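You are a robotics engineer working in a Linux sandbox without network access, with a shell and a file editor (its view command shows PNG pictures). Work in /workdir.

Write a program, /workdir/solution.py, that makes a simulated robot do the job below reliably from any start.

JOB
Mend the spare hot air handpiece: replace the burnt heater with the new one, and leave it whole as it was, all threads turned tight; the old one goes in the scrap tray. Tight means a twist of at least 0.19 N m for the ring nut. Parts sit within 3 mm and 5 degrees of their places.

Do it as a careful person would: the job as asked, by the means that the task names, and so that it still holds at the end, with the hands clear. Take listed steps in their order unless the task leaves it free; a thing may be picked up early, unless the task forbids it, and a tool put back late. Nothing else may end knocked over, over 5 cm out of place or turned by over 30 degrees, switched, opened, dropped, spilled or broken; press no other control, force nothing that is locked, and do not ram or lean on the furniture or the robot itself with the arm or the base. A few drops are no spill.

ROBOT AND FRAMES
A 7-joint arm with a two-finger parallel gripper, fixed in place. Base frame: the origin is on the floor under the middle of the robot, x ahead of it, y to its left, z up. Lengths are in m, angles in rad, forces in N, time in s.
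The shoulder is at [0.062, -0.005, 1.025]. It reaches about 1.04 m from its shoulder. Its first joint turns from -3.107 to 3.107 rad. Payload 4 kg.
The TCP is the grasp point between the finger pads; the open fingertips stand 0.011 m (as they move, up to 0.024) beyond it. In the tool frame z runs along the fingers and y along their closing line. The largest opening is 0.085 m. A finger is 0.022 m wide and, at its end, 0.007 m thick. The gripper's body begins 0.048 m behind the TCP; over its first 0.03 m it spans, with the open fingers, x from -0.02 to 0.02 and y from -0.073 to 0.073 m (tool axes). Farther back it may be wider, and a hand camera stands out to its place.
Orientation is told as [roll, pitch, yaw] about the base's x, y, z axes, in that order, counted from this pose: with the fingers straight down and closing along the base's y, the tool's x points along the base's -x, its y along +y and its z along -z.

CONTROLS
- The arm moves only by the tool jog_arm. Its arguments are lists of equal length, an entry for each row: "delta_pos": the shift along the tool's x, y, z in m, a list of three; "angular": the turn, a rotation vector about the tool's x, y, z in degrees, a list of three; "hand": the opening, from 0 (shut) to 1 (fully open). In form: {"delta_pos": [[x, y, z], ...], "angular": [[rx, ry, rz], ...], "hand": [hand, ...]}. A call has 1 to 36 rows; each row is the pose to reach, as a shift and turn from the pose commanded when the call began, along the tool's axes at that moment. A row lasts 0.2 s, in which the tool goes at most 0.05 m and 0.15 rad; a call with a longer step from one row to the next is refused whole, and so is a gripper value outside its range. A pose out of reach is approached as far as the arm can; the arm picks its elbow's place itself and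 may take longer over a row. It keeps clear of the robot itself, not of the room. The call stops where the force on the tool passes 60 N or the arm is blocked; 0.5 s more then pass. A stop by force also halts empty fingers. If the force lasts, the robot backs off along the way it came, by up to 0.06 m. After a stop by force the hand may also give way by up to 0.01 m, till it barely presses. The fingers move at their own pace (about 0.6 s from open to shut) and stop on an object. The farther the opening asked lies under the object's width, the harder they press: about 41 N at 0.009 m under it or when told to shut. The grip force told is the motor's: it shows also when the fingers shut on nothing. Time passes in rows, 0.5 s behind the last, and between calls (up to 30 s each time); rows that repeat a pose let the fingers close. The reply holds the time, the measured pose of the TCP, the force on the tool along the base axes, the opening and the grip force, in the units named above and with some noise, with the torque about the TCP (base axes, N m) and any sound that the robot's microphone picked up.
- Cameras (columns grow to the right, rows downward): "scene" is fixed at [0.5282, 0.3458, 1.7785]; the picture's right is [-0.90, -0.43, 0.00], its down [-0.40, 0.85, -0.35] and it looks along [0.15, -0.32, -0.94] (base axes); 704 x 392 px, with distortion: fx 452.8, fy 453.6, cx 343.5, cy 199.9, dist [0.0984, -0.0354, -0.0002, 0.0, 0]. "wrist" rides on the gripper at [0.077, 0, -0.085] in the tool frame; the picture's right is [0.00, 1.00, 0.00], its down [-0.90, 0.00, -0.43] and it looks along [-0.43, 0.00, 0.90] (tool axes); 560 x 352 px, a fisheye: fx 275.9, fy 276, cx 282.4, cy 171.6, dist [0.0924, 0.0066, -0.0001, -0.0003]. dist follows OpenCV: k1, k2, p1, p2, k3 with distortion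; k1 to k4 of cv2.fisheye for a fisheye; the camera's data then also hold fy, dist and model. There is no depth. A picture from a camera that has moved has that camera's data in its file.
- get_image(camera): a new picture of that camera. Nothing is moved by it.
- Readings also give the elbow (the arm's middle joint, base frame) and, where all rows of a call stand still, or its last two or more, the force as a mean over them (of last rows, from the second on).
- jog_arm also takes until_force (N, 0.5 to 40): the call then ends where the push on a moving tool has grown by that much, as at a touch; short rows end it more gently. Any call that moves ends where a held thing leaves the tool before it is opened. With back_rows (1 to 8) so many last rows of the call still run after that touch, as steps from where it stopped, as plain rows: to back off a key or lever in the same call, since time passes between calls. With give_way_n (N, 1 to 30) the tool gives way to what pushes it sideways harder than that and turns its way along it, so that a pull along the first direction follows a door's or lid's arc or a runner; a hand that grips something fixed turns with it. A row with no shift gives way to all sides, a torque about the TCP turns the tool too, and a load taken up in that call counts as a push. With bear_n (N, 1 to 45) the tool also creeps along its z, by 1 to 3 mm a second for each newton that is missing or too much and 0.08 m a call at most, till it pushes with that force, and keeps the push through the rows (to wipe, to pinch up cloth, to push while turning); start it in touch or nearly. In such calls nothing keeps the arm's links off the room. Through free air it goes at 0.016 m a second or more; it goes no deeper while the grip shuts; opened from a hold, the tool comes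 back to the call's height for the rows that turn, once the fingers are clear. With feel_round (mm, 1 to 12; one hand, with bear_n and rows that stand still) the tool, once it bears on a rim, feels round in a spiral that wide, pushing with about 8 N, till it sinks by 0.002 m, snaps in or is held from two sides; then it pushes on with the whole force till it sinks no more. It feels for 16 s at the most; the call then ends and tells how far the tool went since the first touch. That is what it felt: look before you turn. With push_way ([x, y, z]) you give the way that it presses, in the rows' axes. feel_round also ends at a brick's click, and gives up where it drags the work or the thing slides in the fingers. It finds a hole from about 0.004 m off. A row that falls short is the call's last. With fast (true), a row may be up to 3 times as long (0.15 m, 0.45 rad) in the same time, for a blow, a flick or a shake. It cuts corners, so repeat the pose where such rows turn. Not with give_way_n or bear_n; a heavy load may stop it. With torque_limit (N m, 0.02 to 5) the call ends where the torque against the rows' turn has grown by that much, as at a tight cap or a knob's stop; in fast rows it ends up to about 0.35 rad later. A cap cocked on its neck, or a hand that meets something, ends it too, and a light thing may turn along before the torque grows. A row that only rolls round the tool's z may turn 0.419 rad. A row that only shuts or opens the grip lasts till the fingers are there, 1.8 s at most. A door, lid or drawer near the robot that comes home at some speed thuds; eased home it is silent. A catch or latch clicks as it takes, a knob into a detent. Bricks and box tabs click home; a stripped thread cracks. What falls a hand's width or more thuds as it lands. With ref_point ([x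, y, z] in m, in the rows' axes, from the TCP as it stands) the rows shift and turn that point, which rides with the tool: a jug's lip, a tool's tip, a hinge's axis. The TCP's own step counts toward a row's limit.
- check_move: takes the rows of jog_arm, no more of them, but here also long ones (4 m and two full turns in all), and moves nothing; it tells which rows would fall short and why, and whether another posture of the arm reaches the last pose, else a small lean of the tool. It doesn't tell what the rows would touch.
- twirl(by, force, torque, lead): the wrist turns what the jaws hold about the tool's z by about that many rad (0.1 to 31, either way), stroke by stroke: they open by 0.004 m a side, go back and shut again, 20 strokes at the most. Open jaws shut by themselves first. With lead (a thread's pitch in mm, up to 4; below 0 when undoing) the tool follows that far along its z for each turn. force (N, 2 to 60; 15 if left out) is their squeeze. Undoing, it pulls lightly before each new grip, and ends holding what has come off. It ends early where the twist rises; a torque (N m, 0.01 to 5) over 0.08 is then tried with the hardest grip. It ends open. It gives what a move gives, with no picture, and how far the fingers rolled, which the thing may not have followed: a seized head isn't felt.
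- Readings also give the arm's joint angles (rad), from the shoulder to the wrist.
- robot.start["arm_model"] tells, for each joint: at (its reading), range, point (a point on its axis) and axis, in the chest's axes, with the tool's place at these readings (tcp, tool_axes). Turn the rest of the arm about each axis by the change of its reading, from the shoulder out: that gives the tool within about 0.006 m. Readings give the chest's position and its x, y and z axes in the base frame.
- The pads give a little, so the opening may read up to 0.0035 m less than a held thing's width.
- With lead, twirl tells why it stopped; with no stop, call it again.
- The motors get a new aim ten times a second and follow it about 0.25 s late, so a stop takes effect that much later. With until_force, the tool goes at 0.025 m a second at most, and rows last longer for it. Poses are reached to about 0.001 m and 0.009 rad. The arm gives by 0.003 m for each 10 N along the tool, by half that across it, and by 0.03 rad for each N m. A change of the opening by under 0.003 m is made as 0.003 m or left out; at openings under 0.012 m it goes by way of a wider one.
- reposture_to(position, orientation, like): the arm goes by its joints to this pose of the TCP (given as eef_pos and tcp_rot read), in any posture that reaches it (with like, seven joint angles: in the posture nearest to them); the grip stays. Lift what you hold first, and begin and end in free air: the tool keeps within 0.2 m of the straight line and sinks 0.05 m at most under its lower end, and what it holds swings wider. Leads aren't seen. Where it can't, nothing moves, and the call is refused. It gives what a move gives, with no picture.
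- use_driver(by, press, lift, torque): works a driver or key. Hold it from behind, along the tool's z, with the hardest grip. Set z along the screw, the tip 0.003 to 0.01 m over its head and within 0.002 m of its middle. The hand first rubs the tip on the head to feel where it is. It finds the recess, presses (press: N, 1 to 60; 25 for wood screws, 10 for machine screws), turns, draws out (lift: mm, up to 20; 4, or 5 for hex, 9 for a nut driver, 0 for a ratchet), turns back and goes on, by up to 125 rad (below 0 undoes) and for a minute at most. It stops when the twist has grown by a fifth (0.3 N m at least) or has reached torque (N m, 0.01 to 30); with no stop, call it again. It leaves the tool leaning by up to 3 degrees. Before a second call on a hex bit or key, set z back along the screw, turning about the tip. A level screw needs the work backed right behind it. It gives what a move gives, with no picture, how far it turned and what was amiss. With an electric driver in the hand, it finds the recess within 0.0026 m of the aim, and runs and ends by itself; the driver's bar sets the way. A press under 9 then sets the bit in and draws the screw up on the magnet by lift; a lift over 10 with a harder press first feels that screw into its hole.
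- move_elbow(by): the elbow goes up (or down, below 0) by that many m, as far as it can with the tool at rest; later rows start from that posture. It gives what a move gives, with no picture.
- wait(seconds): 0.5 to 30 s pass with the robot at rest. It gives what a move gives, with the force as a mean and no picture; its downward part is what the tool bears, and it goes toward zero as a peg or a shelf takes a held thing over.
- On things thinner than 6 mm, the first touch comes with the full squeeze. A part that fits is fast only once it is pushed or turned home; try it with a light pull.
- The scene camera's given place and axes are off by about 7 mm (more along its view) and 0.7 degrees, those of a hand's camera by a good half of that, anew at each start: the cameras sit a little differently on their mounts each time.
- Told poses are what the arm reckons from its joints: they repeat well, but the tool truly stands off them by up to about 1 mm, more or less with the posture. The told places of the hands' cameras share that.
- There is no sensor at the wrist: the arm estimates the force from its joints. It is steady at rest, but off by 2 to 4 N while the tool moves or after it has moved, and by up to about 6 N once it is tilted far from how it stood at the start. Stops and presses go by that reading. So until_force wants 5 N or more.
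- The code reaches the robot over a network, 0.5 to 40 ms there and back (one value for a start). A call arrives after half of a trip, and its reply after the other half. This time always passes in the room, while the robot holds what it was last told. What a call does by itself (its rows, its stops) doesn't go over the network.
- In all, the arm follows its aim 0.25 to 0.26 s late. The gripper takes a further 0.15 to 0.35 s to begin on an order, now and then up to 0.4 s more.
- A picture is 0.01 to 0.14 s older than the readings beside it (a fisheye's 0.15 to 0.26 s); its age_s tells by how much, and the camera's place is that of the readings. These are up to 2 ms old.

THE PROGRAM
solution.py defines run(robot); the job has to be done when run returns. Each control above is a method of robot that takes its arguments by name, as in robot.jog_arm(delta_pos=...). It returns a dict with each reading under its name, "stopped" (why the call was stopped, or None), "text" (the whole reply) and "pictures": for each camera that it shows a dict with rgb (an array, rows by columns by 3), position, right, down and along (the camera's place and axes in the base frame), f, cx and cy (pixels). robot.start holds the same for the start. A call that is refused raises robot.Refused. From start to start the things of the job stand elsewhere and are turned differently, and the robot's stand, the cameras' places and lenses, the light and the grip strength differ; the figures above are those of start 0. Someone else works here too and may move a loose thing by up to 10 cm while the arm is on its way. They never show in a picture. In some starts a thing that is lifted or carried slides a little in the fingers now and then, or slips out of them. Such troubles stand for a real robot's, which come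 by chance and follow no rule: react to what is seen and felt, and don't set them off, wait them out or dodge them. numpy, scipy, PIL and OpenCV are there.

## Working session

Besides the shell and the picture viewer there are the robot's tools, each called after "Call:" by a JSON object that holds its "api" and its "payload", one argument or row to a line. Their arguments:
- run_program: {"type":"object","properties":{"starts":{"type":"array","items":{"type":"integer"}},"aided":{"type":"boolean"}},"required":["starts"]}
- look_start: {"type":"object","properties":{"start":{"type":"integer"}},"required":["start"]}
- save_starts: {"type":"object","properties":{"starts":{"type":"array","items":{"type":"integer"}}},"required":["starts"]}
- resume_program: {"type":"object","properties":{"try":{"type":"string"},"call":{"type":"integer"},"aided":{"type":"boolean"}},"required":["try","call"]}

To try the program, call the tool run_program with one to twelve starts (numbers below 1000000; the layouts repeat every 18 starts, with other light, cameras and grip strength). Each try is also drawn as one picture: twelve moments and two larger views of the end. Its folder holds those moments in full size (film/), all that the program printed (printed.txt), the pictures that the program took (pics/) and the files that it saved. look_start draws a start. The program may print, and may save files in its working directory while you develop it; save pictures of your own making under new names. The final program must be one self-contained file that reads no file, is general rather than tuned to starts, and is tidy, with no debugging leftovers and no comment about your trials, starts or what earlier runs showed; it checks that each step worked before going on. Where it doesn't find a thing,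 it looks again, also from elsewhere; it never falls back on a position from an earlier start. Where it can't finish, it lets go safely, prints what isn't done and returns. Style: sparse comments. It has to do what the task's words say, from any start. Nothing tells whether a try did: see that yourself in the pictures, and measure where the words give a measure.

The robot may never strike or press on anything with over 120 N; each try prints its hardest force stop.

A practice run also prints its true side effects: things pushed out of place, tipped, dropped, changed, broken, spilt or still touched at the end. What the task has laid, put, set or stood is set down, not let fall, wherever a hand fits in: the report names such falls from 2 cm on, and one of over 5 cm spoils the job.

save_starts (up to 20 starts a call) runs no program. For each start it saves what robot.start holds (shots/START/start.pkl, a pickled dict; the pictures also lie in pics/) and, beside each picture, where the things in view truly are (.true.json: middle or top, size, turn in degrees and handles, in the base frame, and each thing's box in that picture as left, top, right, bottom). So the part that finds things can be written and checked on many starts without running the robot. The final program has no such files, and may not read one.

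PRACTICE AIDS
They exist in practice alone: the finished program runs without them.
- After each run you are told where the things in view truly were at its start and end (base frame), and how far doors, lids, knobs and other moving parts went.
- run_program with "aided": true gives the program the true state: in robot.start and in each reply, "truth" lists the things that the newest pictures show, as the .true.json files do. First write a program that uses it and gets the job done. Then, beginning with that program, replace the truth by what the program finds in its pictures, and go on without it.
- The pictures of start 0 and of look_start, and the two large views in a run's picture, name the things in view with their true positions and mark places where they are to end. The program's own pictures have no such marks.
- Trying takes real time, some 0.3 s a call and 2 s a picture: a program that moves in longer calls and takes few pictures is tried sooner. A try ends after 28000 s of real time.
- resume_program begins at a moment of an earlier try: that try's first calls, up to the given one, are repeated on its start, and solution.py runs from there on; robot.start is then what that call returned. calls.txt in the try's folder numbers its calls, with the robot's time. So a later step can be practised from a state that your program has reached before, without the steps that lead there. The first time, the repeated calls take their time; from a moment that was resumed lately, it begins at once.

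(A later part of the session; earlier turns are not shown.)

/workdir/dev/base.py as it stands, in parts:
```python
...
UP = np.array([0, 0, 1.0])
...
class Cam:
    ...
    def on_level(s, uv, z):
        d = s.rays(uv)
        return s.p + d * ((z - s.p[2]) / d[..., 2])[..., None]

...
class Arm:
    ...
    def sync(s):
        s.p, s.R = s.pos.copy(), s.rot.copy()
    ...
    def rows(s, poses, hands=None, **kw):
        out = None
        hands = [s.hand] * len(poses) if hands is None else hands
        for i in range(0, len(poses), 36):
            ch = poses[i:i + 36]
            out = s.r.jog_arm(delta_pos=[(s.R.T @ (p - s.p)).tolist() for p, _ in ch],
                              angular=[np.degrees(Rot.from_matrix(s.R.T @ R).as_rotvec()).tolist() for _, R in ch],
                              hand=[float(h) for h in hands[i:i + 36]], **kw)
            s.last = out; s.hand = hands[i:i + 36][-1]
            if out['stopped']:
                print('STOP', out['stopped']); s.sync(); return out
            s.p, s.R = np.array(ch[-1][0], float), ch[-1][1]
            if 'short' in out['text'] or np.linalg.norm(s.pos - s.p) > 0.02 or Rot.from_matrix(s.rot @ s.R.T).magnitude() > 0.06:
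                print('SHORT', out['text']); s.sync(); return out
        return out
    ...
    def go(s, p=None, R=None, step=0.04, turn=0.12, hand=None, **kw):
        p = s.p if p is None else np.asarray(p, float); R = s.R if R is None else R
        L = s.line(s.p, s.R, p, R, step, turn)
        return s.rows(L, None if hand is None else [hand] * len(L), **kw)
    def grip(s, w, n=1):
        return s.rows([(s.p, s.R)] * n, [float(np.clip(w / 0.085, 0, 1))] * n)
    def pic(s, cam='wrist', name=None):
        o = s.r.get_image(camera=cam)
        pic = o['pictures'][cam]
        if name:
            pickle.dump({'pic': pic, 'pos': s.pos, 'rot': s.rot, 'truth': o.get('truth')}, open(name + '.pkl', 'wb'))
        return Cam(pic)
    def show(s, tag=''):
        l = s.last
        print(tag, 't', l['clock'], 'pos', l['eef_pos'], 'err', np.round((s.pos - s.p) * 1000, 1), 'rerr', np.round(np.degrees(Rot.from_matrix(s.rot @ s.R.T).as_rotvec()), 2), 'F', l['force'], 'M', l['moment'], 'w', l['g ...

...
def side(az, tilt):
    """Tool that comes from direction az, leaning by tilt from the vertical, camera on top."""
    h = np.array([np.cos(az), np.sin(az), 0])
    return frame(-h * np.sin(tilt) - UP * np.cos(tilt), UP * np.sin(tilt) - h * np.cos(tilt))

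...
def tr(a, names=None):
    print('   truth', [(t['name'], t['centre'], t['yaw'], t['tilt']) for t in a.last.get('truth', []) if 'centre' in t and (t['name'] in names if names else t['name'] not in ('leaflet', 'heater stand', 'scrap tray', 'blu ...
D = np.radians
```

```bash
cd /workdir; tail -3 runs/006_start2/calls.txt; python3 - <<'EOF'
import sys; sys.path.insert(0,'dev')
from base import *
s=pickle.load(open('shots/2/start.pkl','rb'))
c=Cam(s['pictures']['scene'])
print(c.on_level([[513,255],[415,30],[170,372],[430,210],[420,160]],0.74).round(3))
EOF
cat > dev/e2.py <<'EOF'
def run(robot):
    a = Arm(robot)
    H = np.array([0.630, -0.057, 0.0])
    def at(z, al, back=0.0, th=80, H=H):
        R = side(D(al), D(th)); return H + UP * z - R[:, 2] * back, R
    a.go(a.p - UP * 0.002); a.grip(0.06)
    a.go(*at(0.855, 210, 0.06, 65)); a.go(*at(0.919, 140, 0.06)); a.go(); a.pic(name='pre'); a.show('pre'); tr(a)
    a.go(*at(0.919, 140, 0.0), step=0.02); a.go(); a.pic(name='in'); a.grip(0); a.show('shut')
    for dz in (0.003, 0.005, 0.01, 0.02, 0.03, 0.04):
        a.go(a.p + UP * dz, step=0.003); a.rows([(a.p, a.R)] * 2); a.show('lift')
    a.pic(name='lifted'); a.go(); tr(a)
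    P = np.array([0.53, -0.09, 0])
    a.go(*at(1.03, 120, H=P)); a.go(*at(0.84, 120, H=P)); a.go(); a.pic(name='above'); a.pic('scene', name='sc')
    a.go(*at(0.805, 120, H=P), step=0.002, until_force=5); a.show('down'); a.pic(name='down'); a.go(); tr(a)
    a.grip(0.06); a.go(a.p - a.R[:, 2] * 0.06, step=0.02); a.go(); a.pic(name='parked'); a.go(); tr(a)
    a.go(a.p + UP * 0.2)
    a.go(*at(0.90, 120, 0.05)); a.go(); a.pic(name='sleeve'); a.go(); print(a.last['truth'])
EOF
cat dev/base.py dev/e2.py > solution.py
```

```text
118 172.0 s jog_arm
119 172.0 s get_image
120 172.8 s jog_arm
[[ 0.233 -0.111  0.74 ]
 [ 0.728 -0.602  0.74 ]
 [ 0.743  0.474  0.74 ]
 [ 0.442 -0.118  0.74 ]
 [ 0.524 -0.229  0.74 ]]
```

Call:
{"api": "resume_program", "payload": {
  "try": "runs/006_start2",
  "call": 120,
  "aided": true
}}

```text
start 2: the program ran to its end; ended at 220 s after 42 calls; force stops 0; side effects: none; picture: runs/007_start2/film.png
truly, at the start (base frame, m): steel barrel middle [0.63, -0.057, 0.896], turned -135.0 degrees; heat guard middle [0.63, -0.057, 0.879], turned -135.0 degrees; new heater middle [0.667, 0.019, 0.749], turned 49.0 degrees; ring nut middle [0.63, -0.057, 0.849], turned -135.0 degrees; air nozzle middle [0.63, -0.057, 0.953], turned -135.0 degrees; scrap top [0.659, 0.164, 0.744], turned -118.0 degrees
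truly, at the end (base frame, m): mica sleeve middle [0.63, -0.057, 0.89], turned -135.0 degrees; air guide middle [0.63, -0.057, 0.923], turned -135.0 degrees; steel barrel middle [0.53, -0.089, 0.791], turned -155.0 degrees; heat guard middle [0.53, -0.09, 0.783], turned -148.0 degrees; new heater middle [0.667, 0.019, 0.749], turned 49.0 degrees; ring nut middle [0.53, -0.09, 0.752], turned -148.0 degrees; air nozzle middle [0.53, -0.089, 0.848], turned -155.0 degrees; burnt heater middle [0.63, -0.057, 0.88], turned -135.0 degrees; scrap top [0.659, 0.164, 0.744], turned -118.0 degrees; scrap tray middle [0.659, 0.164, 0.755], turned -118.0 degrees; heater stand middle [0.786, 0.07, 0.748], turned -135.0 degrees; leaflet middle [0.816, -0.202, 0.873], turned -126.0 degrees
as far along as the tool got
down t 211.3 pos [0.5307, -0.0905, 0.8146] err [0. 0. 0.] rerr [0. 0. 0.] F [-1.7, 1.8, 1.1] M [0.22, -0.17, 0.06] w 0.0248 26.7 stopped in row 16: the force on the tool changed by as much as was asked; the commanded pose now lies on the row's line, as far along as the tool got ["stopped in row 16: the force on the tool changed by as much as was asked; the commanded pose now lies on the row's line, as far along as the tool got"]
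   truth [('mica sleeve', [0.63, -0.057, 0.89], -135.0, 0), ('air guide', [0.63, -0.057, 0.923], -135.0, 0), ('steel barrel', [0.53, -0.089, 0.791], -155.0, 0), ('heat guard', [0.53, -0.09, 0.783], -148.0, 0), ('new heater', [0.667, 0.019, 0.749], 49.0, 93), ('ring nut', [0.53, -0.09, 0.752], -148.0, 0), ('air nozzle', [0.53, -0.089, 0.848], -155.0, 0), ('burnt heater', [0.63, -0.057, 0.88], -135.0, 0)]
   truth [('mica sleeve', [0.63, -0.057, 0.89], -135.0, 0), ('air guide', [0.63, -0.057, 0.923], -135.0, 0), ('steel barrel', [0.53, -0.089, 0.791], -155.0, 0), ('heat guard', [0.53, -0.09, 0.783], -148.0, 0), ('new heater', [0.667, 0.019, 0.749], 49.0, 93), ('ring nut', [0.53, -0.09, 0.752], -148.0, 0), ('air nozzle', [0.53, -0.089, 0.848], -155.0, 0), ('burnt heater', [0.63, -0.057, 0.88], -135.0, 0)]
[{'name': 'mica sleeve', 'centre': [0.63, -0.057, 0.89], 'size': [0.021, 0.021, 0.063], 'yaw': -135.0, 'tilt': 0, 'foot_top_z': [0.858, 0.921]}, {'name': 'air guide', 'centre': [0.63, -0.057, 0.923], 'size': [0.021, 0.021, 0.014], 'yaw': -135.0, 'tilt': 0, 'foot_top_z': [0.916, 0.93]}, {'name': 'new heater', 'centre': [0.667, 0.019, 0.749], 'size': [0.021, 0.021, 0.068], 'yaw': 49.0, 'tilt': 93, 'foot_top_z': [0.733, 0.766]}, {'name': 'air nozzle', 'centre': [0.53, -0.089, 0.848], 'size': [0.03, 0.03, 0.034], 'yaw': -155.0, 'tilt': 0, 'foot_top_z': [0.831, 0.865]}, {'name': 'burnt heater', 'centre': [0.63, -0.057, 0.88], 'size': [0.021, 0.021, 0.068], 'yaw': -135.0, 'tilt': 0, 'foot_top_z': [0.846, 0.914]}, {'name': 'scrap', 'top': [0.659, 0.164, 0.744], 'size': [0.134, 0.094], 'yaw': -118.0}, {'name': 'scrap tray', 'centre': [0.659, 0.164, 0.755], 'size': [0.14, 0.1, 0.03], 'yaw': -118.0, 'tilt': 0, 'foot_top_z': [0.74, 0.77]}, {'name': 'heater stand', 'centre': [0.786, 0.07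, 0.748], 'size': [0.1, 0.05, 0.017], 'yaw': -135.0, 'tilt': 0, 'foot_top_z': [0.74, 0.757]}, {'name': 'leaflet', 'centre': [0.816, -0.202, 0.873], 'size': [0.42, 0.193, 0.265], 'yaw': -126.0, 'tilt': 0, 'foot_top_z': [0.74, 1.005]}]
```

```bash
cd /workdir; grep -E "^(pre|shut|lift)" runs/007_start2/printed.txt | cut -c1-220; cat > dev/mont.py <<'EOF'
import sys,pickle,numpy as np,cv2
from PIL import Image
# usage: mont.py out run scale cols names...
out,run,sc,cols=sys.argv[1],sys.argv[2],float(sys.argv[3]),int(sys.argv[4])
ims=[]
for n in sys.argv[5:]:
    im=np.array(Image.open(f'{run}/{n}').convert('RGB')) if n.endswith('.png') else pickle.load(open(f'{run}/{n}.pkl','rb'))['pic']['rgb']
    im=cv2.resize(im,(int(560*sc),int(352*sc)),interpolation=cv2.INTER_CUBIC); cv2.putText(im,n[-22:],(4,14),0,0.5,(255,0,0),1); ims.append(im)
while len(ims)%cols: ims.append(ims[0]*0)
Image.fromarray(np.vstack([np.hstack(ims[i:i+cols]) for i in range(0,len(ims),cols)])).save(f'tmp/{out}.png')
EOF
python3 dev/mont.py a runs/007_start2 1.25 2 pre in lifted sc parked sleeve
```

```text
pre t 183.7 pos [0.5856, -0.0199, 0.9301] err [ 0.9 -0.9  0.7] rerr [-0.01  0.25  0.16] F [-0.9, 1.7, -1.0] M [0.11, 0.05, -0.16] w 0.0605 0.0 None ['mean force: [-0.81, 1.44, -0.87]']
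shut t 186.9 pos [0.6308, -0.0584, 0.9196] err [ 0.8 -1.4  0.6] rerr [-0.06  0.29  0.11] F [0.0, 2.6, 3.7] M [0.49, 0.51, -0.25] w 0.0248 27.1 None ['mean force: [0.1, 2.57, 3.46]']
lift t 188.7 pos [0.6311, -0.0577, 0.9225] err [ 1.1 -0.7  0.5] rerr [-0.03  0.27  0.16] F [1.1, 2.8, 2.7] M [0.47, 0.43, -0.34] w 0.0248 26.4 None ['mean force: [0.77, 2.71, 2.74]']
lift t 190.5 pos [0.6312, -0.0578, 0.9277] err [ 1.2 -0.8  0.7] rerr [-0.03  0.27  0.11] F [0.4, 2.6, 2.6] M [0.43, 0.49, -0.25] w 0.0248 26.7 None ['mean force: [0.55, 2.45, 2.59]']
lift t 192.7 pos [0.631, -0.0577, 0.9371] err [ 1.  -0.7  0.1] rerr [-0.03  0.27  0.11] F [0.9, 1.2, 0.8] M [0.28, 0.19, -0.14] w 0.0248 27.1 None ['mean force: [0.92, 1.27, 0.77]']
lift t 195.5 pos [0.6308, -0.0577, 0.9569] err [ 0.8 -0.7 -0.1] rerr [-0.04  0.28  0.11] F [0.9, 1.8, -0.5] M [0.18, 0.2, -0.18] w 0.0248 26.9 None ['mean force: [0.98, 1.79, -0.36]']
lift t 199.1 pos [0.6307, -0.0583, 0.9871] err [ 0.7 -1.3  0.1] rerr [-0.04  0.28  0.11] F [0.2, 1.8, -1.0] M [0.05, 0.13, -0.25] w 0.0248 26.6 None ['mean force: [0.02, 1.78, -1.21]']
lift t 203.3 pos [0.6308, -0.0576, 1.027] err [ 0.8 -0.6 -0. ] rerr [-0.04  0.28  0.22] F [-1.0, 2.0, -0.4] M [0.09, 0.21, -0.23] w 0.0248 26.4 None ['mean force: [-1.1, 1.96, -0.31]']
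```

View /workdir/tmp/a.png

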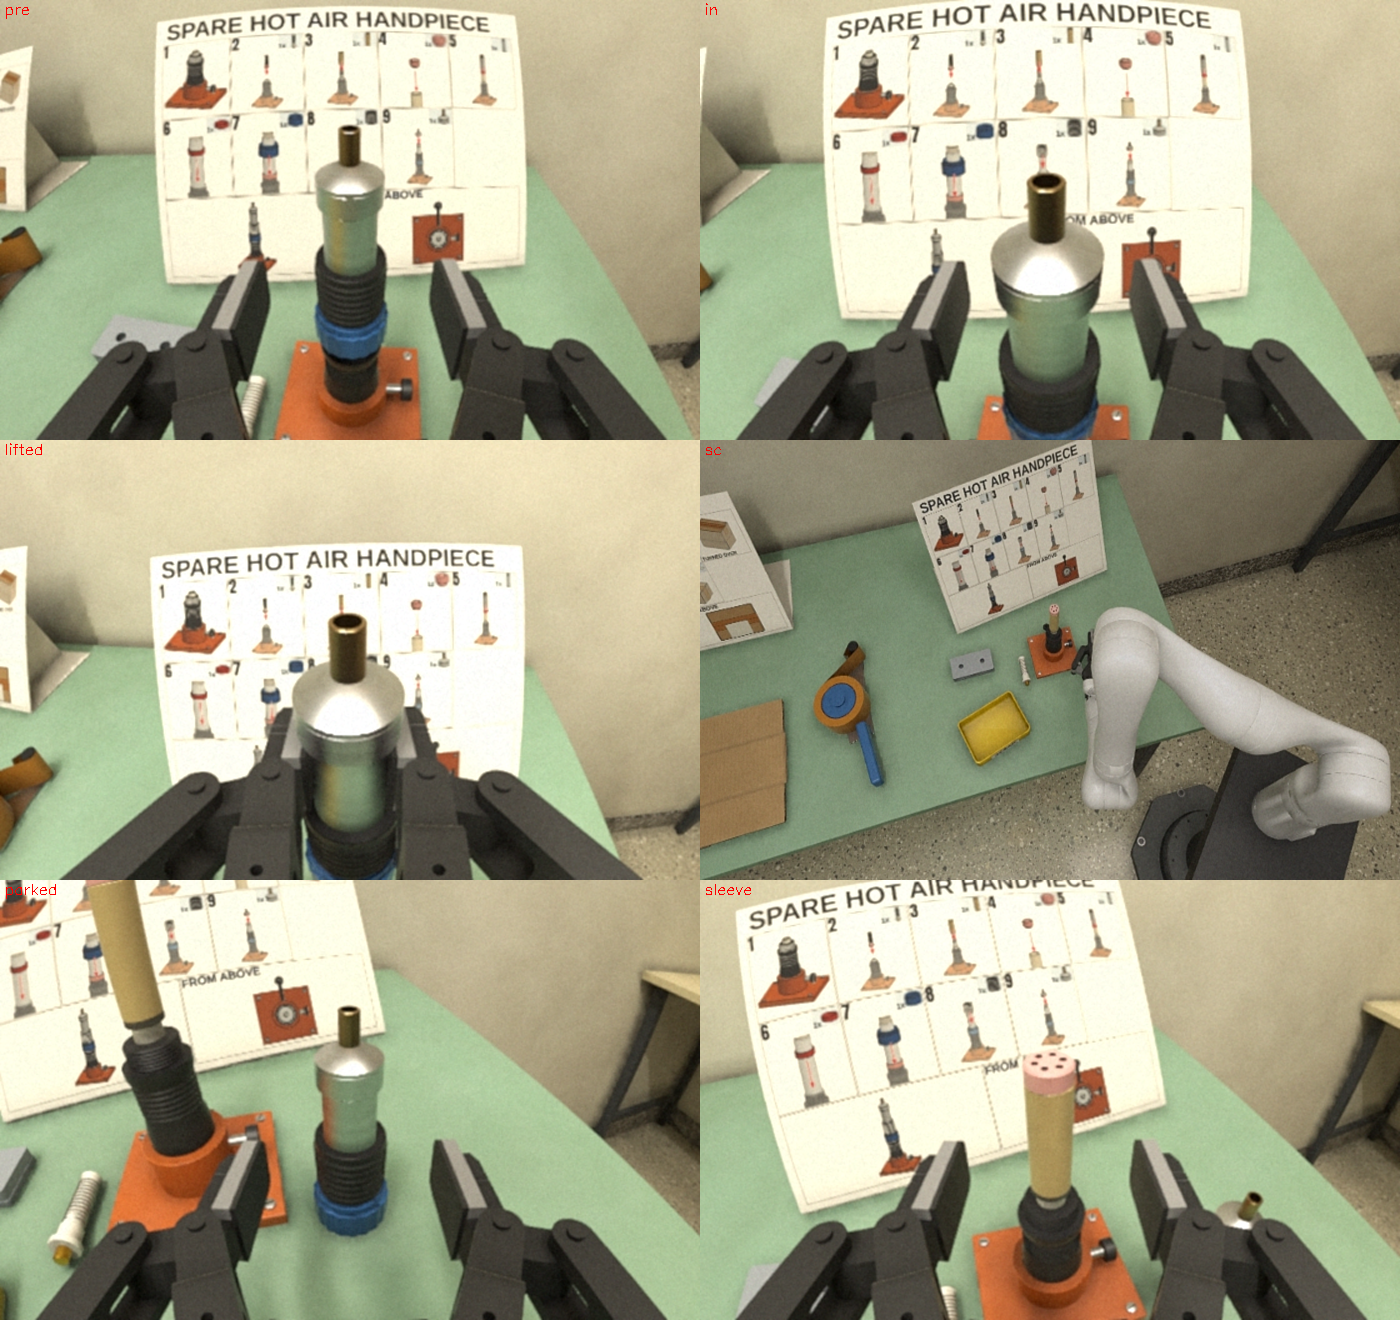

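```bash
cd /workdir; tail -1 runs/007_start2/calls.txt; cat > dev/e2.py <<'EOF'
def run(robot):
    a = Arm(robot)
    H = np.array([0.630, -0.057, 0.0])
    def at(z, al, back=0.0, th=80, H=H):
        R = side(D(al), D(th)); return H + UP * z - R[:, 2] * back, R
    a.go(*at(0.905, 120, 0.0), step=0.02); a.go(); a.pic(name='in'); a.grip(0.024); a.grip(0.017); a.show('shut')
    for dz in (0.003, 0.005, 0.01, 0.02, 0.04):
        a.go(a.p + UP * dz, step=0.003); a.rows([(a.p, a.R)] * 2); a.show('lift')
    a.pic(name='lifted'); a.go(); tr(a)
    P = np.array([0.47, -0.04, 0])
    a.go(*at(0.98, 110, H=P, th=80)); a.go(*at(0.80, 110, H=P)); a.go(); a.pic(name='above'); a.pic('scene', name='sc')
    a.go(*at(0.78, 110, H=P), step=0.002, until_force=5); a.show('down'); a.pic(name='down'); a.go(); tr(a)
    a.grip(0.05); a.go(a.p - a.R[:, 2] * 0.06, step=0.02); a.go(); a.pic(name='parked'); a.go(); tr(a)
    a.go(a.p + UP * 0.2)
    a.go(*at(0.885, 120, 0.05)); a.go(); a.pic(name='old'); a.go(); tr(a)
    a.go(*at(0.885, 120, 0.0), step=0.02); a.grip(0); a.show('shut')
    for dz in (0.001,) * 8 + (0.003, 0.005, 0.02):
        a.go(a.p + UP * dz, step=0.003); a.rows([(a.p, a.R)] * 2); a.show('pull')
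    a.pic(name='out'); a.go(); tr(a)
    a.go(*at(0.93, 120, 0.03, H=H + [0.0, 0.03, 0])); a.go(); a.pic(name='socket')
EOF
cat dev/base.py dev/e2.py > solution.py
```

```text
162 220.2 s jog_arm
```

Call:
{"api": "resume_program", "payload": {
  "try": "runs/007_start2",
  "call": 162,
  "aided": true
}}

```text
start 2: the program ran to its end; ended at 278 s after 64 calls; force stops 0; side effects: hw burnt is still touched; picture: runs/008_start2/film.png
truly, at the start (base frame, m): steel barrel middle [0.63, -0.057, 0.896], turned -135.0 degrees; heat guard middle [0.63, -0.057, 0.879], turned -135.0 degrees; new heater middle [0.667, 0.019, 0.749], turned 49.0 degrees; ring nut middle [0.63, -0.057, 0.849], turned -135.0 degrees; air nozzle middle [0.63, -0.057, 0.953], turned -135.0 degrees; scrap top [0.659, 0.164, 0.744], turned -118.0 degrees
truly, at the end (base frame, m): mica sleeve middle [0.471, -0.04, 0.771], turned -145.0 degrees; air guide middle [0.472, -0.04, 0.805], turned -145.0 degrees; steel barrel middle [0.53, -0.089, 0.791], turned -155.0 degrees; heat guard middle [0.53, -0.09, 0.783], turned -148.0 degrees; new heater middle [0.667, 0.019, 0.749], turned 49.0 degrees; ring nut middle [0.53, -0.09, 0.752], turned -148.0 degrees; air nozzle middle [0.53, -0.089, 0.848], turned -155.0 degrees; burnt heater middle [0.615, -0.001, 0.93], turned -135.0 degrees; scrap top [0.659, 0.164, 0.744], turned -118.0 degrees; scrap tray middle [0.659, 0.164, 0.755], turned -118.0 degrees; heater stand middle [0.786, 0.07, 0.748], turned -135.0 degrees; leaflet middle [0.816, -0.202, 0.873], turned -126.0 degrees
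-0.04] w 0.0152 26.6 None ['mean force: [-0.76, 1.16, -0.68]']
pull t 257.6 pos [0.6297, -0.0573, 0.885] err [-0.3 -0.3 -1. ] rerr [ 0.01 -0.21 -0.04] F [-0.4, 1.3, -4.8] M [-0.1, -0.02, 0.0] w 0.0152 26.8 None ['mean force: [-0.21, 0.98, -4.13]']
pull t 259.4 pos [0.6298, -0.0573, 0.888] err [-0.2 -0.3  1. ] rerr [-0.06 -0.33 -0.04] F [-0.1, 2.1, -0.9] M [-0.09, -0.02, -0.07] w 0.0152 27.2 None ['mean force: [-0.5, 1.8, -3.49]', 'heard: pop']
pull t 261.0 pos [0.6296, -0.0573, 0.8884] err [-0.4 -0.3  0.4] rerr [ 0.03 -0.25  0.07] F [-0.4, 2.0, -1.5] M [-0.11, -0.08, -0.03] w 0.0152 27.3 None ['mean force: [-0.29, 2.16, -1.44]']
pull t 262.6 pos [0.6297, -0.0574, 0.8894] err [-0.3 -0.4  0.4] rerr [ 0.02 -0.24  0.02] F [-0.3, 2.1, -1.9] M [-0.12, -0.08, -0.03] w 0.0152 27.0 None ['mean force: [-0.44, 1.94, -1.66]']
pull t 264.2 pos [0.6296, -0.0572, 0.8904] err [-0.4 -0.2  0.4] rerr [ 0.03 -0.25  0.13] F [-0.5, 2.0, -1.6] M [-0.09, -0.13, -0.01] w 0.0152 26.4 None ['mean force: [-0.71, 2.03, -1.73]']
pull t 265.8 pos [0.6294, -0.0573, 0.8912] err [-0.6 -0.3  0.2] rerr [ 0.02 -0.23 -0.04] F [-0.6, 1.7, -1.9] M [-0.15, -0.15, 0.03] w 0.0152 27.0 None ['mean force: [-0.57, 1.98, -1.77]']
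pull t 267.4 pos [0.6296, -0.0572, 0.8922] err [-0.4 -0.2  0.2] rerr [ 0.02 -0.23 -0.04] F [-0.3, 2.1, -1.6] M [-0.12, -0.16, -0.01] w 0.0152 26.7 None ['mean force: [-0.42, 2.07, -1.56]']
pull t 269.0 pos [0.6295, -0.0572, 0.893] err [-0.5 -0.2  0. ] rerr [ 0.02 -0.23 -0.04] F [-0.3, 1.9, -1.7] M [-0.16, -0.13, -0.02] w 0.0152 27.1 None ['mean force: [-0.33, 1.92, -1.71]']
pull t 270.8 pos [0.6297, -0.0571, 0.8962] err [-0.3 -0.1  0.2] rerr [ 0.02 -0.23 -0.04] F [0.0, 1.9, -1.3] M [-0.06, -0.07, -0.12] w 0.0152 27.8 None ['mean force: [-0.18, 2.0, -1.31]']
pull t 272.6 pos [0.6297, -0.0571, 0.9014] err [-0.3 -0.1  0.4] rerr [ 0.02 -0.23 -0.04] F [-0.9, 2.3, -0.8] M [0.05, -0.11, -0.08] w 0.0152 26.5 None ['mean force: [-1.02, 2.36, -0.72]']
pull t 275.4 pos [0.6298, -0.0571, 0.9211] err [-0.2 -0.1  0.1] rerr [ 0.02 -0.23  0.07] F [-1.5, 1.5, -1.1] M [-0.1, -0.09, 0.02] w 0.0152 27.1 None ['mean force: [-1.57, 1.41, -1.12]']
   truth [('air guide', [0.472, -0.04, 0.805], -145.0, 0), ('steel barrel', [0.53, -0.089, 0.791], -155.0, 0), ('heat guard', [0.53, -0.09, 0.783], -148.0, 0), ('new heater', [0.667, 0.019, 0.749], 49.0, 93), ('ring nut', [0.53, -0.09, 0.752], -148.0, 0), ('air nozzle', [0.53, -0.089, 0.848], -155.0, 0), ('burnt heater', [0.63, -0.057, 0.916], -135.0, 0)]
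```

```bash
cd /workdir; grep -E "^(pre|shut|lift|down|   tr)" runs/008_start2/printed.txt | cut -c1-200; python3 dev/mont.py a runs/008_start2 1.25 2 in lifted parked old out socket
```

```text
shut t 224.7 pos [0.6295, -0.0567, 0.9054] err [-0.5  0.3  0.4] rerr [ 0.17 -0.04 -0.03] F [-2.3, 0.8, 0.7] M [0.2, -0.11, 0.27] w 0.02 18.3 None ['mean force: [-2.21, 0.84, 0.84]']
lift t 226.5 pos [0.6296, -0.0567, 0.9081] err [-0.4  0.3  0.1] rerr [ 0.17 -0.04 -0.03] F [-2.4, 1.1, 0.1] M [0.12, -0.2, 0.23] w 0.02 17.8 None ['mean force: [-2.36, 1.06, 0.11]']
lift t 228.3 pos [0.6296, -0.0566, 0.9128] err [-0.4  0.4 -0.2] rerr [ 0.12 -0.07 -0.03] F [-2.4, 0.8, 0.2] M [0.14, -0.13, 0.3] w 0.02 17.5 None ['mean force: [-2.47, 0.9, 0.0]']
lift t 230.5 pos [0.6298, -0.0566, 0.9229] err [-0.2  0.4 -0.1] rerr [ 0.17 -0.04 -0.03] F [-2.3, 1.3, 0.3] M [0.17, -0.07, 0.21] w 0.02 17.5 None ['mean force: [-2.17, 1.16, 0.37]']
lift t 233.3 pos [0.6299, -0.0572, 0.9433] err [-0.1 -0.2  0.3] rerr [ 0.17 -0.04 -0.03] F [-0.2, 1.6, 1.4] M [0.21, 0.1, 0.02] w 0.02 17.6 None ['mean force: [-0.26, 1.51, 1.23]']
lift t 237.5 pos [0.6295, -0.0572, 0.9832] err [-0.5 -0.2  0.2] rerr [ 0.17 -0.03 -0.09] F [-2.1, 0.5, 0.4] M [0.12, 0.02, 0.2] w 0.02 17.3 None ['mean force: [-1.95, 0.62, 0.43]']
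   truth [('mica sleeve', [0.63, -0.058, 0.967], -135.0, 0), ('air guide', [0.63, -0.057, 1.001], -135.0, 0), ('steel barrel', [0.53, -0.089, 0.791], -155.0, 0), ('heat guard', [0.53, -0.09, 0.783], -
down t 244.4 pos [0.4705, -0.0398, 0.7876] err [0. 0. 0.] rerr [0. 0. 0.] F [0.0, 1.6, 1.2] M [0.04, -0.06, 0.06] w 0.02 18.0 stopped in row 9: the force on the tool changed by as much as was asked; t
   truth [('mica sleeve', [0.471, -0.04, 0.772], -145.0, 0), ('air guide', [0.472, -0.04, 0.805], -145.0, 0), ('steel barrel', [0.53, -0.089, 0.791], -155.0, 0), ('heat guard', [0.53, -0.09, 0.783], -
   truth [('mica sleeve', [0.471, -0.04, 0.771], -145.0, 0), ('air guide', [0.472, -0.04, 0.805], -145.0, 0), ('steel barrel', [0.53, -0.089, 0.791], -155.0, 0), ('heat guard', [0.53, -0.09, 0.783], -
   truth [('mica sleeve', [0.471, -0.04, 0.771], -145.0, 0), ('air guide', [0.472, -0.04, 0.805], -145.0, 0), ('steel barrel', [0.53, -0.089, 0.791], -155.0, 0), ('heat guard', [0.53, -0.09, 0.783], -
shut t 256.0 pos [0.6297, -0.0573, 0.885] err [-0.3 -0.3  0. ] rerr [ 0.02 -0.23  0.02] F [-1.0, 0.7, -0.5] M [-0.08, 0.01, -0.04] w 0.0152 26.6 None ['mean force: [-0.76, 1.16, -0.68]']
   truth [('air guide', [0.472, -0.04, 0.805], -145.0, 0), ('steel barrel', [0.53, -0.089, 0.791], -155.0, 0), ('heat guard', [0.53, -0.09, 0.783], -148.0, 0), ('new heater', [0.667, 0.019, 0.749], 49
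```

View /workdir/tmp/a.png

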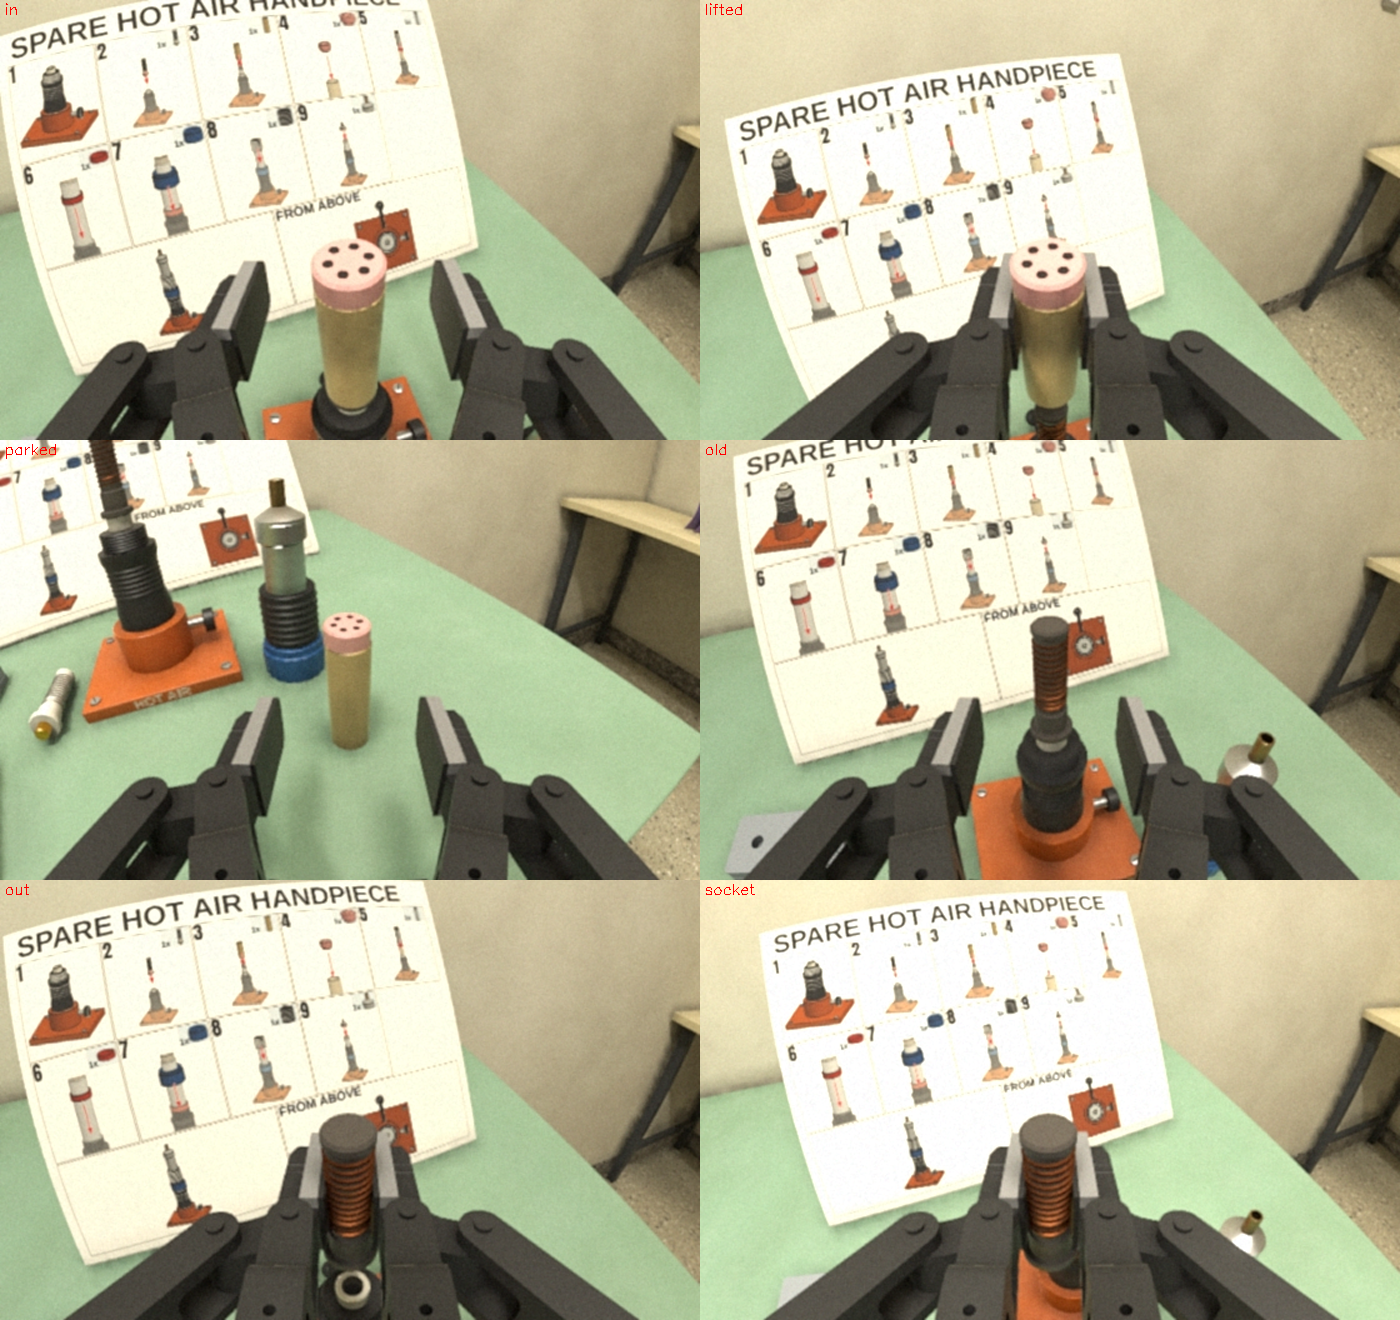

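```bash
cd /workdir; tail -1 runs/008_start2/calls.txt; cat > dev/e2.py <<'EOF'
def run(robot):
    a = Arm(robot)
    H = np.array([0.6297, -0.0573, 0.0])
    def at(z, al, back=0.0, th=80, H=H):
        R = side(D(al), D(th)); return H + UP * z - R[:, 2] * back, R
    h = np.array([np.cos(D(120)), np.sin(D(120)), 0]); y = np.cross(UP, h)
    a.go(*at(0.93, 120))
    for dh, dy in ((0.7, 0), (1.2, 0), (2, 0), (-0.7, 0), (-1.2, 0), (-2, 0), (0, 0.7), (0, 1.2), (0, 2), (0, -0.7), (0, -1.2), (0, -2), (0, 0)):
        o = H + (h * dh + y * dy) / 1000
        a.go(*at(0.899, 120, H=o)); a.go(); e = a.pos - a.p; a.go(a.p - e); a.p = a.p + e
        a.go(*at(0.883, 120, H=o), step=0.001, until_force=5)
        d = (a.pos - H) * 1000
        print('T', dh, dy, '->', round(d @ h, 1), round(d @ y, 1), round(d[2], 1), a.last['force'], 'heard' in a.last['text'])
        if dh == dy == 0: break
        a.go(a.p + UP * 0.015, step=0.003); a.sync()
    for k in range(8):
        a.go(a.p - UP * 0.001); a.rows([(a.p, a.R)] * 2); a.show('push')
    a.pic(name='seated'); a.go(); tr(a, ['burnt heater'])
EOF
sed -i "s/print('STOP', out\['stopped'\]); s.sync()/s.sync()/" dev/base.py
cat dev/base.py dev/e2.py > solution.py
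```

```text
226 277.8 s get_image
```

Call:
{"api": "resume_program", "payload": {
  "try": "runs/008_start2",
  "call": 226,
  "aided": true
}}

```text
start 2: the program ran to its end; ended at 392 s after 83 calls; force stops 0; side effects: hw burnt was dropped, not set down; picture: runs/009_start2/film.png
truly, at the start (base frame, m): steel barrel middle [0.63, -0.057, 0.896], turned -135.0 degrees; heat guard middle [0.63, -0.057, 0.879], turned -135.0 degrees; new heater middle [0.667, 0.019, 0.749], turned 49.0 degrees; ring nut middle [0.63, -0.057, 0.849], turned -135.0 degrees; air nozzle middle [0.63, -0.057, 0.953], turned -135.0 degrees; scrap top [0.659, 0.164, 0.744], turned -118.0 degrees
truly, at the end (base frame, m): mica sleeve middle [0.471, -0.04, 0.771], turned -145.0 degrees; air guide middle [0.472, -0.04, 0.805], turned -145.0 degrees; steel barrel middle [0.53, -0.089, 0.791], turned -155.0 degrees; heat guard middle [0.53, -0.09, 0.783], turned -148.0 degrees; new heater middle [0.667, 0.019, 0.749], turned 49.0 degrees; ring nut middle [0.53, -0.09, 0.752], turned -148.0 degrees; air nozzle middle [0.53, -0.089, 0.848], turned -155.0 degrees; burnt heater middle [0.612, 0.047, 0.75], turned -163.0 degrees; scrap top [0.659, 0.164, 0.744], turned -118.0 degrees; leaflet middle [0.816, -0.202, 0.873], turned -126.0 degrees; heater stand middle [0.786, 0.07, 0.748], turned -135.0 degrees; scrap tray middle [0.659, 0.164, 0.755], turned -118.0 degrees
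T 0.7 0 -> 0.7 -0.0 882.8 [-0.5, 2.5, -0.4] False
T 1.2 0 -> 0.7 -0.0 883.4 [-1.7, 1.2, 0.7] False
T 2 0 -> 2.0 0.3 882.4 [-1.2, 2.4, 1.3] False
T -0.7 0 -> -0.5 0.2 883.1 [-0.1, 0.9, 0.4] False
T -1.2 0 -> -1.2 -0.0 883.4 [0.6, 2.2, 1.2] False
T -2 0 -> -1.9 -0.1 883.1 [-0.5, 2.4, 1.5] False
T 0 0.7 -> 0.0 1.0 883.1 [0.6, 2.1, 1.6] False
T 0 1.2 -> -0.0 0.9 883.6 [-0.4, 0.8, 0.4] False
T 0 2 -> 0.3 2.5 882.6 [-1.5, 0.9, 0.8] False
T 0 -0.7 -> -0.3 -0.7 883.3 [-1.6, 1.1, -0.2] False
T 0 -1.2 -> 0.6 -1.0 883.1 [-1.7, 0.2, 1.6] False
T 0 -2 -> -0.3 -1.3 883.5 [-0.8, -0.6, 1.8] False
T 0 0 -> 0.1 1.0 882.9 [0.0, -0.2, 1.8] False
push t 379.6 pos [0.6289, -0.0577, 0.882] err [-0.8 -0.4  0. ] rerr [ 0.13 -0.09 -0.09] F [-0.4, -0.6, 2.1] M [0.37, 0.2, 0.16] w 0.0152 0.1 None ['mean force: [-0.36, -0.45, 1.89]']
push t 381.2 pos [0.6289, -0.0578, 0.8809] err [-0.8 -0.5 -0.1] rerr [ 0.13 -0.09 -0.09] F [-0.5, -0.3, 1.7] M [0.37, 0.17, 0.2] w 0.0152 0.1 None ['mean force: [-0.41, -0.48, 1.74]']
push t 382.9 pos [0.629, -0.0577, 0.8797] err [-0.7 -0.4 -0.3] rerr [ 0.13 -0.09 -0.09] F [-0.5, -0.5, 1.8] M [0.37, 0.24, 0.23] w 0.0152 0.0 None ['mean force: [-0.45, -0.39, 1.89]']
push t 384.5 pos [0.629, -0.0575, 0.8791] err [-0.7 -0.2  0.1] rerr [ 0.18 -0.06 -0.09] F [-0.3, 0.1, 2.2] M [0.34, 0.28, 0.15] w 0.0152 0.0 None ['mean force: [-0.47, 0.24, 2.16]']
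push t 386.1 pos [0.6288, -0.0574, 0.8781] err [-0.9 -0.1  0.1] rerr [ 0.18 -0.06 -0.09] F [-0.3, 0.0, 2.7] M [0.43, 0.29, 0.14] w 0.0152 0.0 None ['mean force: [-0.27, 0.0, 2.7]']
push t 387.7 pos [0.6288, -0.0577, 0.8769] err [-0.9 -0.4 -0.1] rerr [ 0.18 -0.06 -0.09] F [-0.2, 0.5, 2.2] M [0.37, 0.26, 0.09] w 0.0152 0.0 None ['mean force: [-0.19, 0.46, 2.42]']
push t 389.3 pos [0.629, -0.0577, 0.8759] err [-0.7 -0.4 -0.1] rerr [ 0.18 -0.06 -0.09] F [-0.6, 0.6, 2.2] M [0.35, 0.3, 0.15] w 0.0152 0.0 None ['mean force: [-0.61, 0.6, 2.24]']
push t 390.9 pos [0.629, -0.0575, 0.8749] err [-0.7 -0.2 -0.1] rerr [ 0.18 -0.06 -0.09] F [-0.3, 0.3, 2.1] M [0.33, 0.31, 0.13] w 0.0152 0.0 None ['mean force: [-0.28, 0.44, 2.13]']
   truth []
```

```bash
cd /workdir; sed -i "s|s.n = 0$|s.hand = 0.0 if robot.start['grip_force'] > 5 else s.hand|" dev/base.py; cat dev/base.py dev/e2.py > solution.py
```

```text
(no output)
```

Call:
{"api": "resume_program", "payload": {
  "try": "runs/008_start2",
  "call": 226,
  "aided": true
}}

```text
start 2: the program ran to its end; ended at 381 s after 83 calls; force stops 0; side effects: hw burnt is still touched; picture: runs/010_start2/film.png
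truly, at the start (base frame, m): steel barrel middle [0.63, -0.057, 0.896], turned -135.0 degrees; heat guard middle [0.63, -0.057, 0.879], turned -135.0 degrees; new heater middle [0.667, 0.019, 0.749], turned 49.0 degrees; ring nut middle [0.63, -0.057, 0.849], turned -135.0 degrees; air nozzle middle [0.63, -0.057, 0.953], turned -135.0 degrees; scrap top [0.659, 0.164, 0.744], turned -118.0 degrees
truly, at the end (base frame, m): mica sleeve middle [0.471, -0.04, 0.771], turned -145.0 degrees; air guide middle [0.472, -0.04, 0.805], turned -145.0 degrees; steel barrel middle [0.53, -0.089, 0.791], turned -155.0 degrees; heat guard middle [0.53, -0.09, 0.783], turned -148.0 degrees; new heater middle [0.667, 0.019, 0.749], turned 49.0 degrees; ring nut middle [0.53, -0.09, 0.752], turned -148.0 degrees; air nozzle middle [0.53, -0.089, 0.848], turned -155.0 degrees; burnt heater middle [0.63, -0.057, 0.88], turned -136.0 degrees; scrap top [0.659, 0.164, 0.744], turned -118.0 degrees; leaflet middle [0.816, -0.202, 0.873], turned -126.0 degrees; heater stand middle [0.786, 0.07, 0.748], turned -135.0 degrees; scrap tray middle [0.659, 0.164, 0.755], turned -118.0 degrees
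T 0.7 0 -> 0.2 -0.0 886.5 [-0.1, 2.8, 1.4] False
T 1.2 0 -> 0.8 0.4 886.2 [-1.3, 1.2, 2.1] False
T 2 0 -> 2.3 0.0 893.5 [-1.1, 2.5, 1.5] False
T -0.7 0 -> -0.3 -0.3 886.6 [-2.4, 1.1, 1.2] False
T -1.2 0 -> -0.6 -0.2 892.8 [-1.3, 0.1, -0.3] False
T -2 0 -> -2.2 -0.1 893.5 [-1.0, 1.7, 1.1] False
T 0 0.7 -> -0.4 0.1 886.5 [0.2, 0.6, 0.5] False
T 0 1.2 -> 0.0 1.8 893.6 [0.5, 1.7, -0.1] False
T 0 2 -> -0.3 1.9 893.7 [-0.9, 1.1, -0.2] False
T 0 -0.7 -> 0.1 -0.5 892.6 [-0.1, 1.2, 0.0] False
T 0 -1.2 -> -0.1 -0.3 892.3 [-0.4, 1.1, -0.6] False
T 0 -2 -> 0.2 -1.6 893.6 [-2.5, 0.2, 1.5] False
T 0 0 -> -0.2 -0.3 886.4 [-1.6, 0.9, 5.7] False
push t 368.8 pos [0.6301, -0.0572, 0.8864] err [0.4 0.1 4.4] rerr [-0.17  0.09  0.11] F [-1.7, 1.0, 7.5] M [0.28, 0.02, 0.07] w 0.0152 26.6 None ['mean force: [-1.99, 1.01, 7.33]']
push t 370.4 pos [0.6301, -0.0572, 0.8863] err [0.4 0.1 5.3] rerr [-0.24 -0.01  0.1 ] F [-2.4, 0.9, 9.0] M [0.28, 0.04, 0.11] w 0.0152 26.9 None ['mean force: [-2.34, 1.12, 8.94]']
push t 372.1 pos [0.6301, -0.0572, 0.8863] err [0.4 0.1 6.3] rerr [-0.23 -0.03 -0.01] F [-2.8, 1.3, 10.6] M [0.28, 0.04, 0.09] w 0.0152 26.9 None ['mean force: [-2.79, 1.23, 10.63]']
push t 373.7 pos [0.63, -0.0572, 0.8863] err [0.3 0.1 7.3] rerr [-0.31 -0.12  0.15] F [-3.2, 1.2, 12.3] M [0.29, 0.06, 0.11] w 0.0152 26.8 None ['mean force: [-3.18, 1.38, 12.29]']
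push t 375.3 pos [0.63, -0.0571, 0.8863] err [0.3 0.2 8.3] rerr [-0.25 -0.11  0.04] F [-3.4, 1.5, 13.9] M [0.29, 0.08, 0.08] w 0.0152 26.9 None ['mean force: [-3.52, 1.49, 13.92]']
push t 376.9 pos [0.63, -0.0571, 0.8862] err [0.3 0.2 9.2] rerr [-0.28 -0.16 -0.02] F [-4.0, 1.6, 15.7] M [0.31, 0.1, 0.11] w 0.0152 26.3 None ['mean force: [-3.9, 1.59, 15.56]']
push t 378.5 pos [0.63, -0.0571, 0.8862] err [ 0.3  0.2 10.2] rerr [-0.32 -0.22 -0.03] F [-4.3, 2.0, 17.3] M [0.3, 0.12, 0.08] w 0.0152 26.5 None ['mean force: [-4.35, 1.77, 17.16]']
push t 380.1 pos [0.6296, -0.0572, 0.8851] err [-0.1  0.1 10.1] rerr [-0.31 -0.23 -0.03] F [-4.8, 2.1, 17.7] M [0.32, 0.1, 0.04] w 0.0152 26.6 None ['mean force: [-4.83, 2.03, 17.59]']
   truth [('burnt heater', [0.63, -0.057, 0.88], -136.0, 0)]
```

```bash
cd /workdir; tail -1 runs/010_start2/calls.txt; cat > dev/e2.py <<'EOF'
def run(robot):
    a = Arm(robot)
    H = np.array([0.6297, -0.0573, 0.0])
    def at(z, al, back=0.0, th=80, H=H):
        R = side(D(al), D(th)); return H + UP * z - R[:, 2] * back, R
    h = np.array([np.cos(D(120)), np.sin(D(120)), 0]); y = np.cross(UP, h)
    a.go(a.p + UP * 0.0095); a.go(); a.show('relaxed'); a.grip(0.05); a.go(); a.sync(); a.go(a.p - a.R[:, 2] * 0.06); a.go(a.p + UP * 0.05)
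    def test(z0, z1, L):
        for dh, dy in L + [(0, 0)]:
            o = H + (h * dh + y * dy) / 1000
            a.go(*at(z0, 120, H=o)); a.go(); e = a.pos - a.p; a.go(a.p - e); a.p = a.p + e
            a.go(*at(z1, 120, H=o), step=0.003, until_force=5)
            d = (a.pos - H) * 1000
            print('T', dh, dy, '->', round(d @ h, 1), round(d @ y, 1), round(d[2], 1), a.last['force'], 'heard' in a.last['text'])
            if dh == dy == 0: break
            a.go(np.r_[a.p[:2], z0], step=0.01); a.sync()
    P = np.array([0.4712, -0.0398, 0])
    a.go(*at(0.9, 110, 0.06, H=P)); a.go(*at(0.7876, 110, 0.06, H=P)); a.go(*at(0.7876, 110, 0.0, H=P), step=0.02); a.grip(0.024); a.grip(0.017); a.show('shut')
    a.go(a.p + UP * 0.18); a.go(*at(0.968, 120)); a.go(); a.pic(name='sl'); a.go(); tr(a, ['mica sleeve'])
    test(0.968, 0.90, [(1, 0), (2, 0), (-1, 0), (-2, 0), (0, 1), (0, 2), (0, -1), (0, -2)])
    a.grip(0.05); a.go(); a.sync(); a.go(a.p - a.R[:, 2] * 0.06); a.pic(name='sl2'); a.go(); tr(a, ['mica sleeve', 'air guide'])
    P = np.array([0.5305, -0.090, 0])
    a.go(*at(0.9, 120, 0.1, H=P)); a.go(*at(0.8146, 120, 0.06, H=P)); a.go(*at(0.8146, 120, 0.0, H=P), step=0.02); a.grip(0); a.show('shut')
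    a.go(a.p + UP * 0.21); a.go(*at(1.02, 120)); a.go(); a.pic(name='gr'); a.go(); tr(a, ['steel barrel', 'ring nut'])
    test(1.015, 0.91, [(1, 0), (2, 0), (-1, 0), (-2, 0), (0, 1), (0, 2), (0, -1), (0, -2)])
    a.grip(0.06); a.go(); a.sync(); a.go(a.p - a.R[:, 2] * 0.06); a.pic(name='gr2'); a.go(); tr(a)
EOF
cat dev/base.py dev/e2.py > solution.py
```

```text
309 380.8 s jog_arm
```

Call:
{"api": "resume_program", "payload": {
  "try": "runs/010_start2",
  "call": 309,
  "aided": true
}}

```text
start 2: the program ran to its end; ended at 513 s after 123 calls; force stops 0; side effects: none; picture: runs/011_start2/film.png
truly, at the start (base frame, m): steel barrel middle [0.63, -0.057, 0.896], turned -135.0 degrees; heat guard middle [0.63, -0.057, 0.879], turned -135.0 degrees; new heater middle [0.667, 0.019, 0.749], turned 49.0 degrees; ring nut middle [0.63, -0.057, 0.849], turned -135.0 degrees; air nozzle middle [0.63, -0.057, 0.953], turned -135.0 degrees; scrap top [0.659, 0.164, 0.744], turned -118.0 degrees
truly, at the end (base frame, m): steel barrel middle [0.63, -0.057, 0.896], turned -157.0 degrees; heat guard middle [0.63, -0.057, 0.885], turned -158.0 degrees; new heater middle [0.667, 0.019, 0.749], turned 49.0 degrees; ring nut middle [0.63, -0.057, 0.855], turned -156.0 degrees; air nozzle middle [0.63, -0.057, 0.953], turned -157.0 degrees; scrap top [0.659, 0.164, 0.744], turned -118.0 degrees; scrap tray middle [0.659, 0.164, 0.755], turned -118.0 degrees; heater stand middle [0.786, 0.07, 0.748], turned -135.0 degrees; leaflet middle [0.816, -0.202, 0.873], turned -126.0 degrees
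relaxed t 382.2 pos [0.6296, -0.0574, 0.8854] err [ 0.   0.  -9.5] rerr [0.02 0.09 0.23] F [-2.2, 2.0, 2.5] M [0.16, -0.29, 0.05] w 0.0152 26.5 None ['mean force: [-2.17, 1.98, 2.58]']
shut t 392.0 pos [0.4713, -0.0402, 0.7879] err [ 0.1 -0.4  0.3] rerr [-0.26  0.08 -0.26] F [-0.5, 1.4, -1.1] M [-0.15, -0.01, 0.11] w 0.02 18.2 None ['mean force: [-0.62, 1.24, -1.06]']
   truth [('mica sleeve', [0.631, -0.057, 0.952], -135.0, 0)]
T 1 0 -> 0.6 0.3 905.5 [-0.9, 0.6, 1.5] False
T 2 0 -> 1.9 0.4 905.6 [-1.5, 0.3, 1.6] True
T -1 0 -> -0.9 -0.3 961.3 [-1.4, 0.6, 1.2] False
T -2 0 -> -1.9 0.3 961.8 [-1.3, 0.7, 0.5] False
T 0 1 -> -0.1 1.1 961.4 [-1.1, 1.0, 0.0] False
T 0 2 -> -0.1 2.0 961.6 [-1.6, 1.6, 0.6] False
T 0 -1 -> 0.7 -0.8 905.7 [-1.4, -0.2, 1.4] False
T 0 -2 -> 0.4 -2.5 961.7 [-1.5, 2.4, 0.3] False
T 0 0 -> 0.3 -0.4 905.8 [-1.0, 0.9, -0.1] False
   truth [('mica sleeve', [0.631, -0.058, 0.889], -135.0, 0), ('air guide', [0.631, -0.058, 0.923], -134.0, 0)]
shut t 462.0 pos [0.5301, -0.0904, 0.8148] err [-0.4 -0.4  0.2] rerr [-0.08 -0.07 -0.08] F [-1.4, 0.3, 0.4] M [0.26, 0.08, 0.13] w 0.0248 26.0 None ['mean force: [-1.42, 0.59, 0.32]']
   truth [('steel barrel', [0.63, -0.056, 0.996], -155.0, 0), ('ring nut', [0.63, -0.056, 0.949], -148.0, 0)]
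T 1 0 -> 0.9 -0.5 1004.3 [-2.2, 0.6, 1.8] False
T 2 0 -> 1.8 0.3 1004.5 [-1.5, 0.6, 0.2] False
T -1 0 -> -1.4 0.6 995.5 [-2.1, 1.1, 0.5] False
T -2 0 -> -1.9 0.3 995.4 [-0.3, 2.6, 1.7] False
T 0 1 -> -0.3 1.2 1004.5 [-0.8, 0.0, 1.7] False
T 0 2 -> -1.0 1.9 1004.6 [0.6, 1.5, 1.3] False
T 0 -1 -> -0.6 -1.1 1004.2 [-1.5, 0.5, 1.6] False
T 0 -2 -> 0.1 -2.2 1004.4 [-1.7, -0.2, 0.1] False
T 0 0 -> -0.1 0.2 1004.3 [-2.6, 1.5, 1.2] False
   truth [('mica sleeve', [0.629, -0.057, 0.891], -129.0, 0), ('air guide', [0.63, -0.057, 0.924], -129.0, 0), ('steel barrel', [0.63, -0.057, 0.896], -157.0, 0), ('heat guard', [0.63, -0.057, 0.885], -158.0, 0), ('new heater', [0.667, 0.019, 0.749], 49.0, 93), ('ring nut', [0.63, -0.057, 0.855], -156.0, 0), ('air nozzle', [0.63, -0.057, 0.953], -157.0, 0), ('burnt heater', [0.63, -0.057, 0.881], -134.0, 0)]
```

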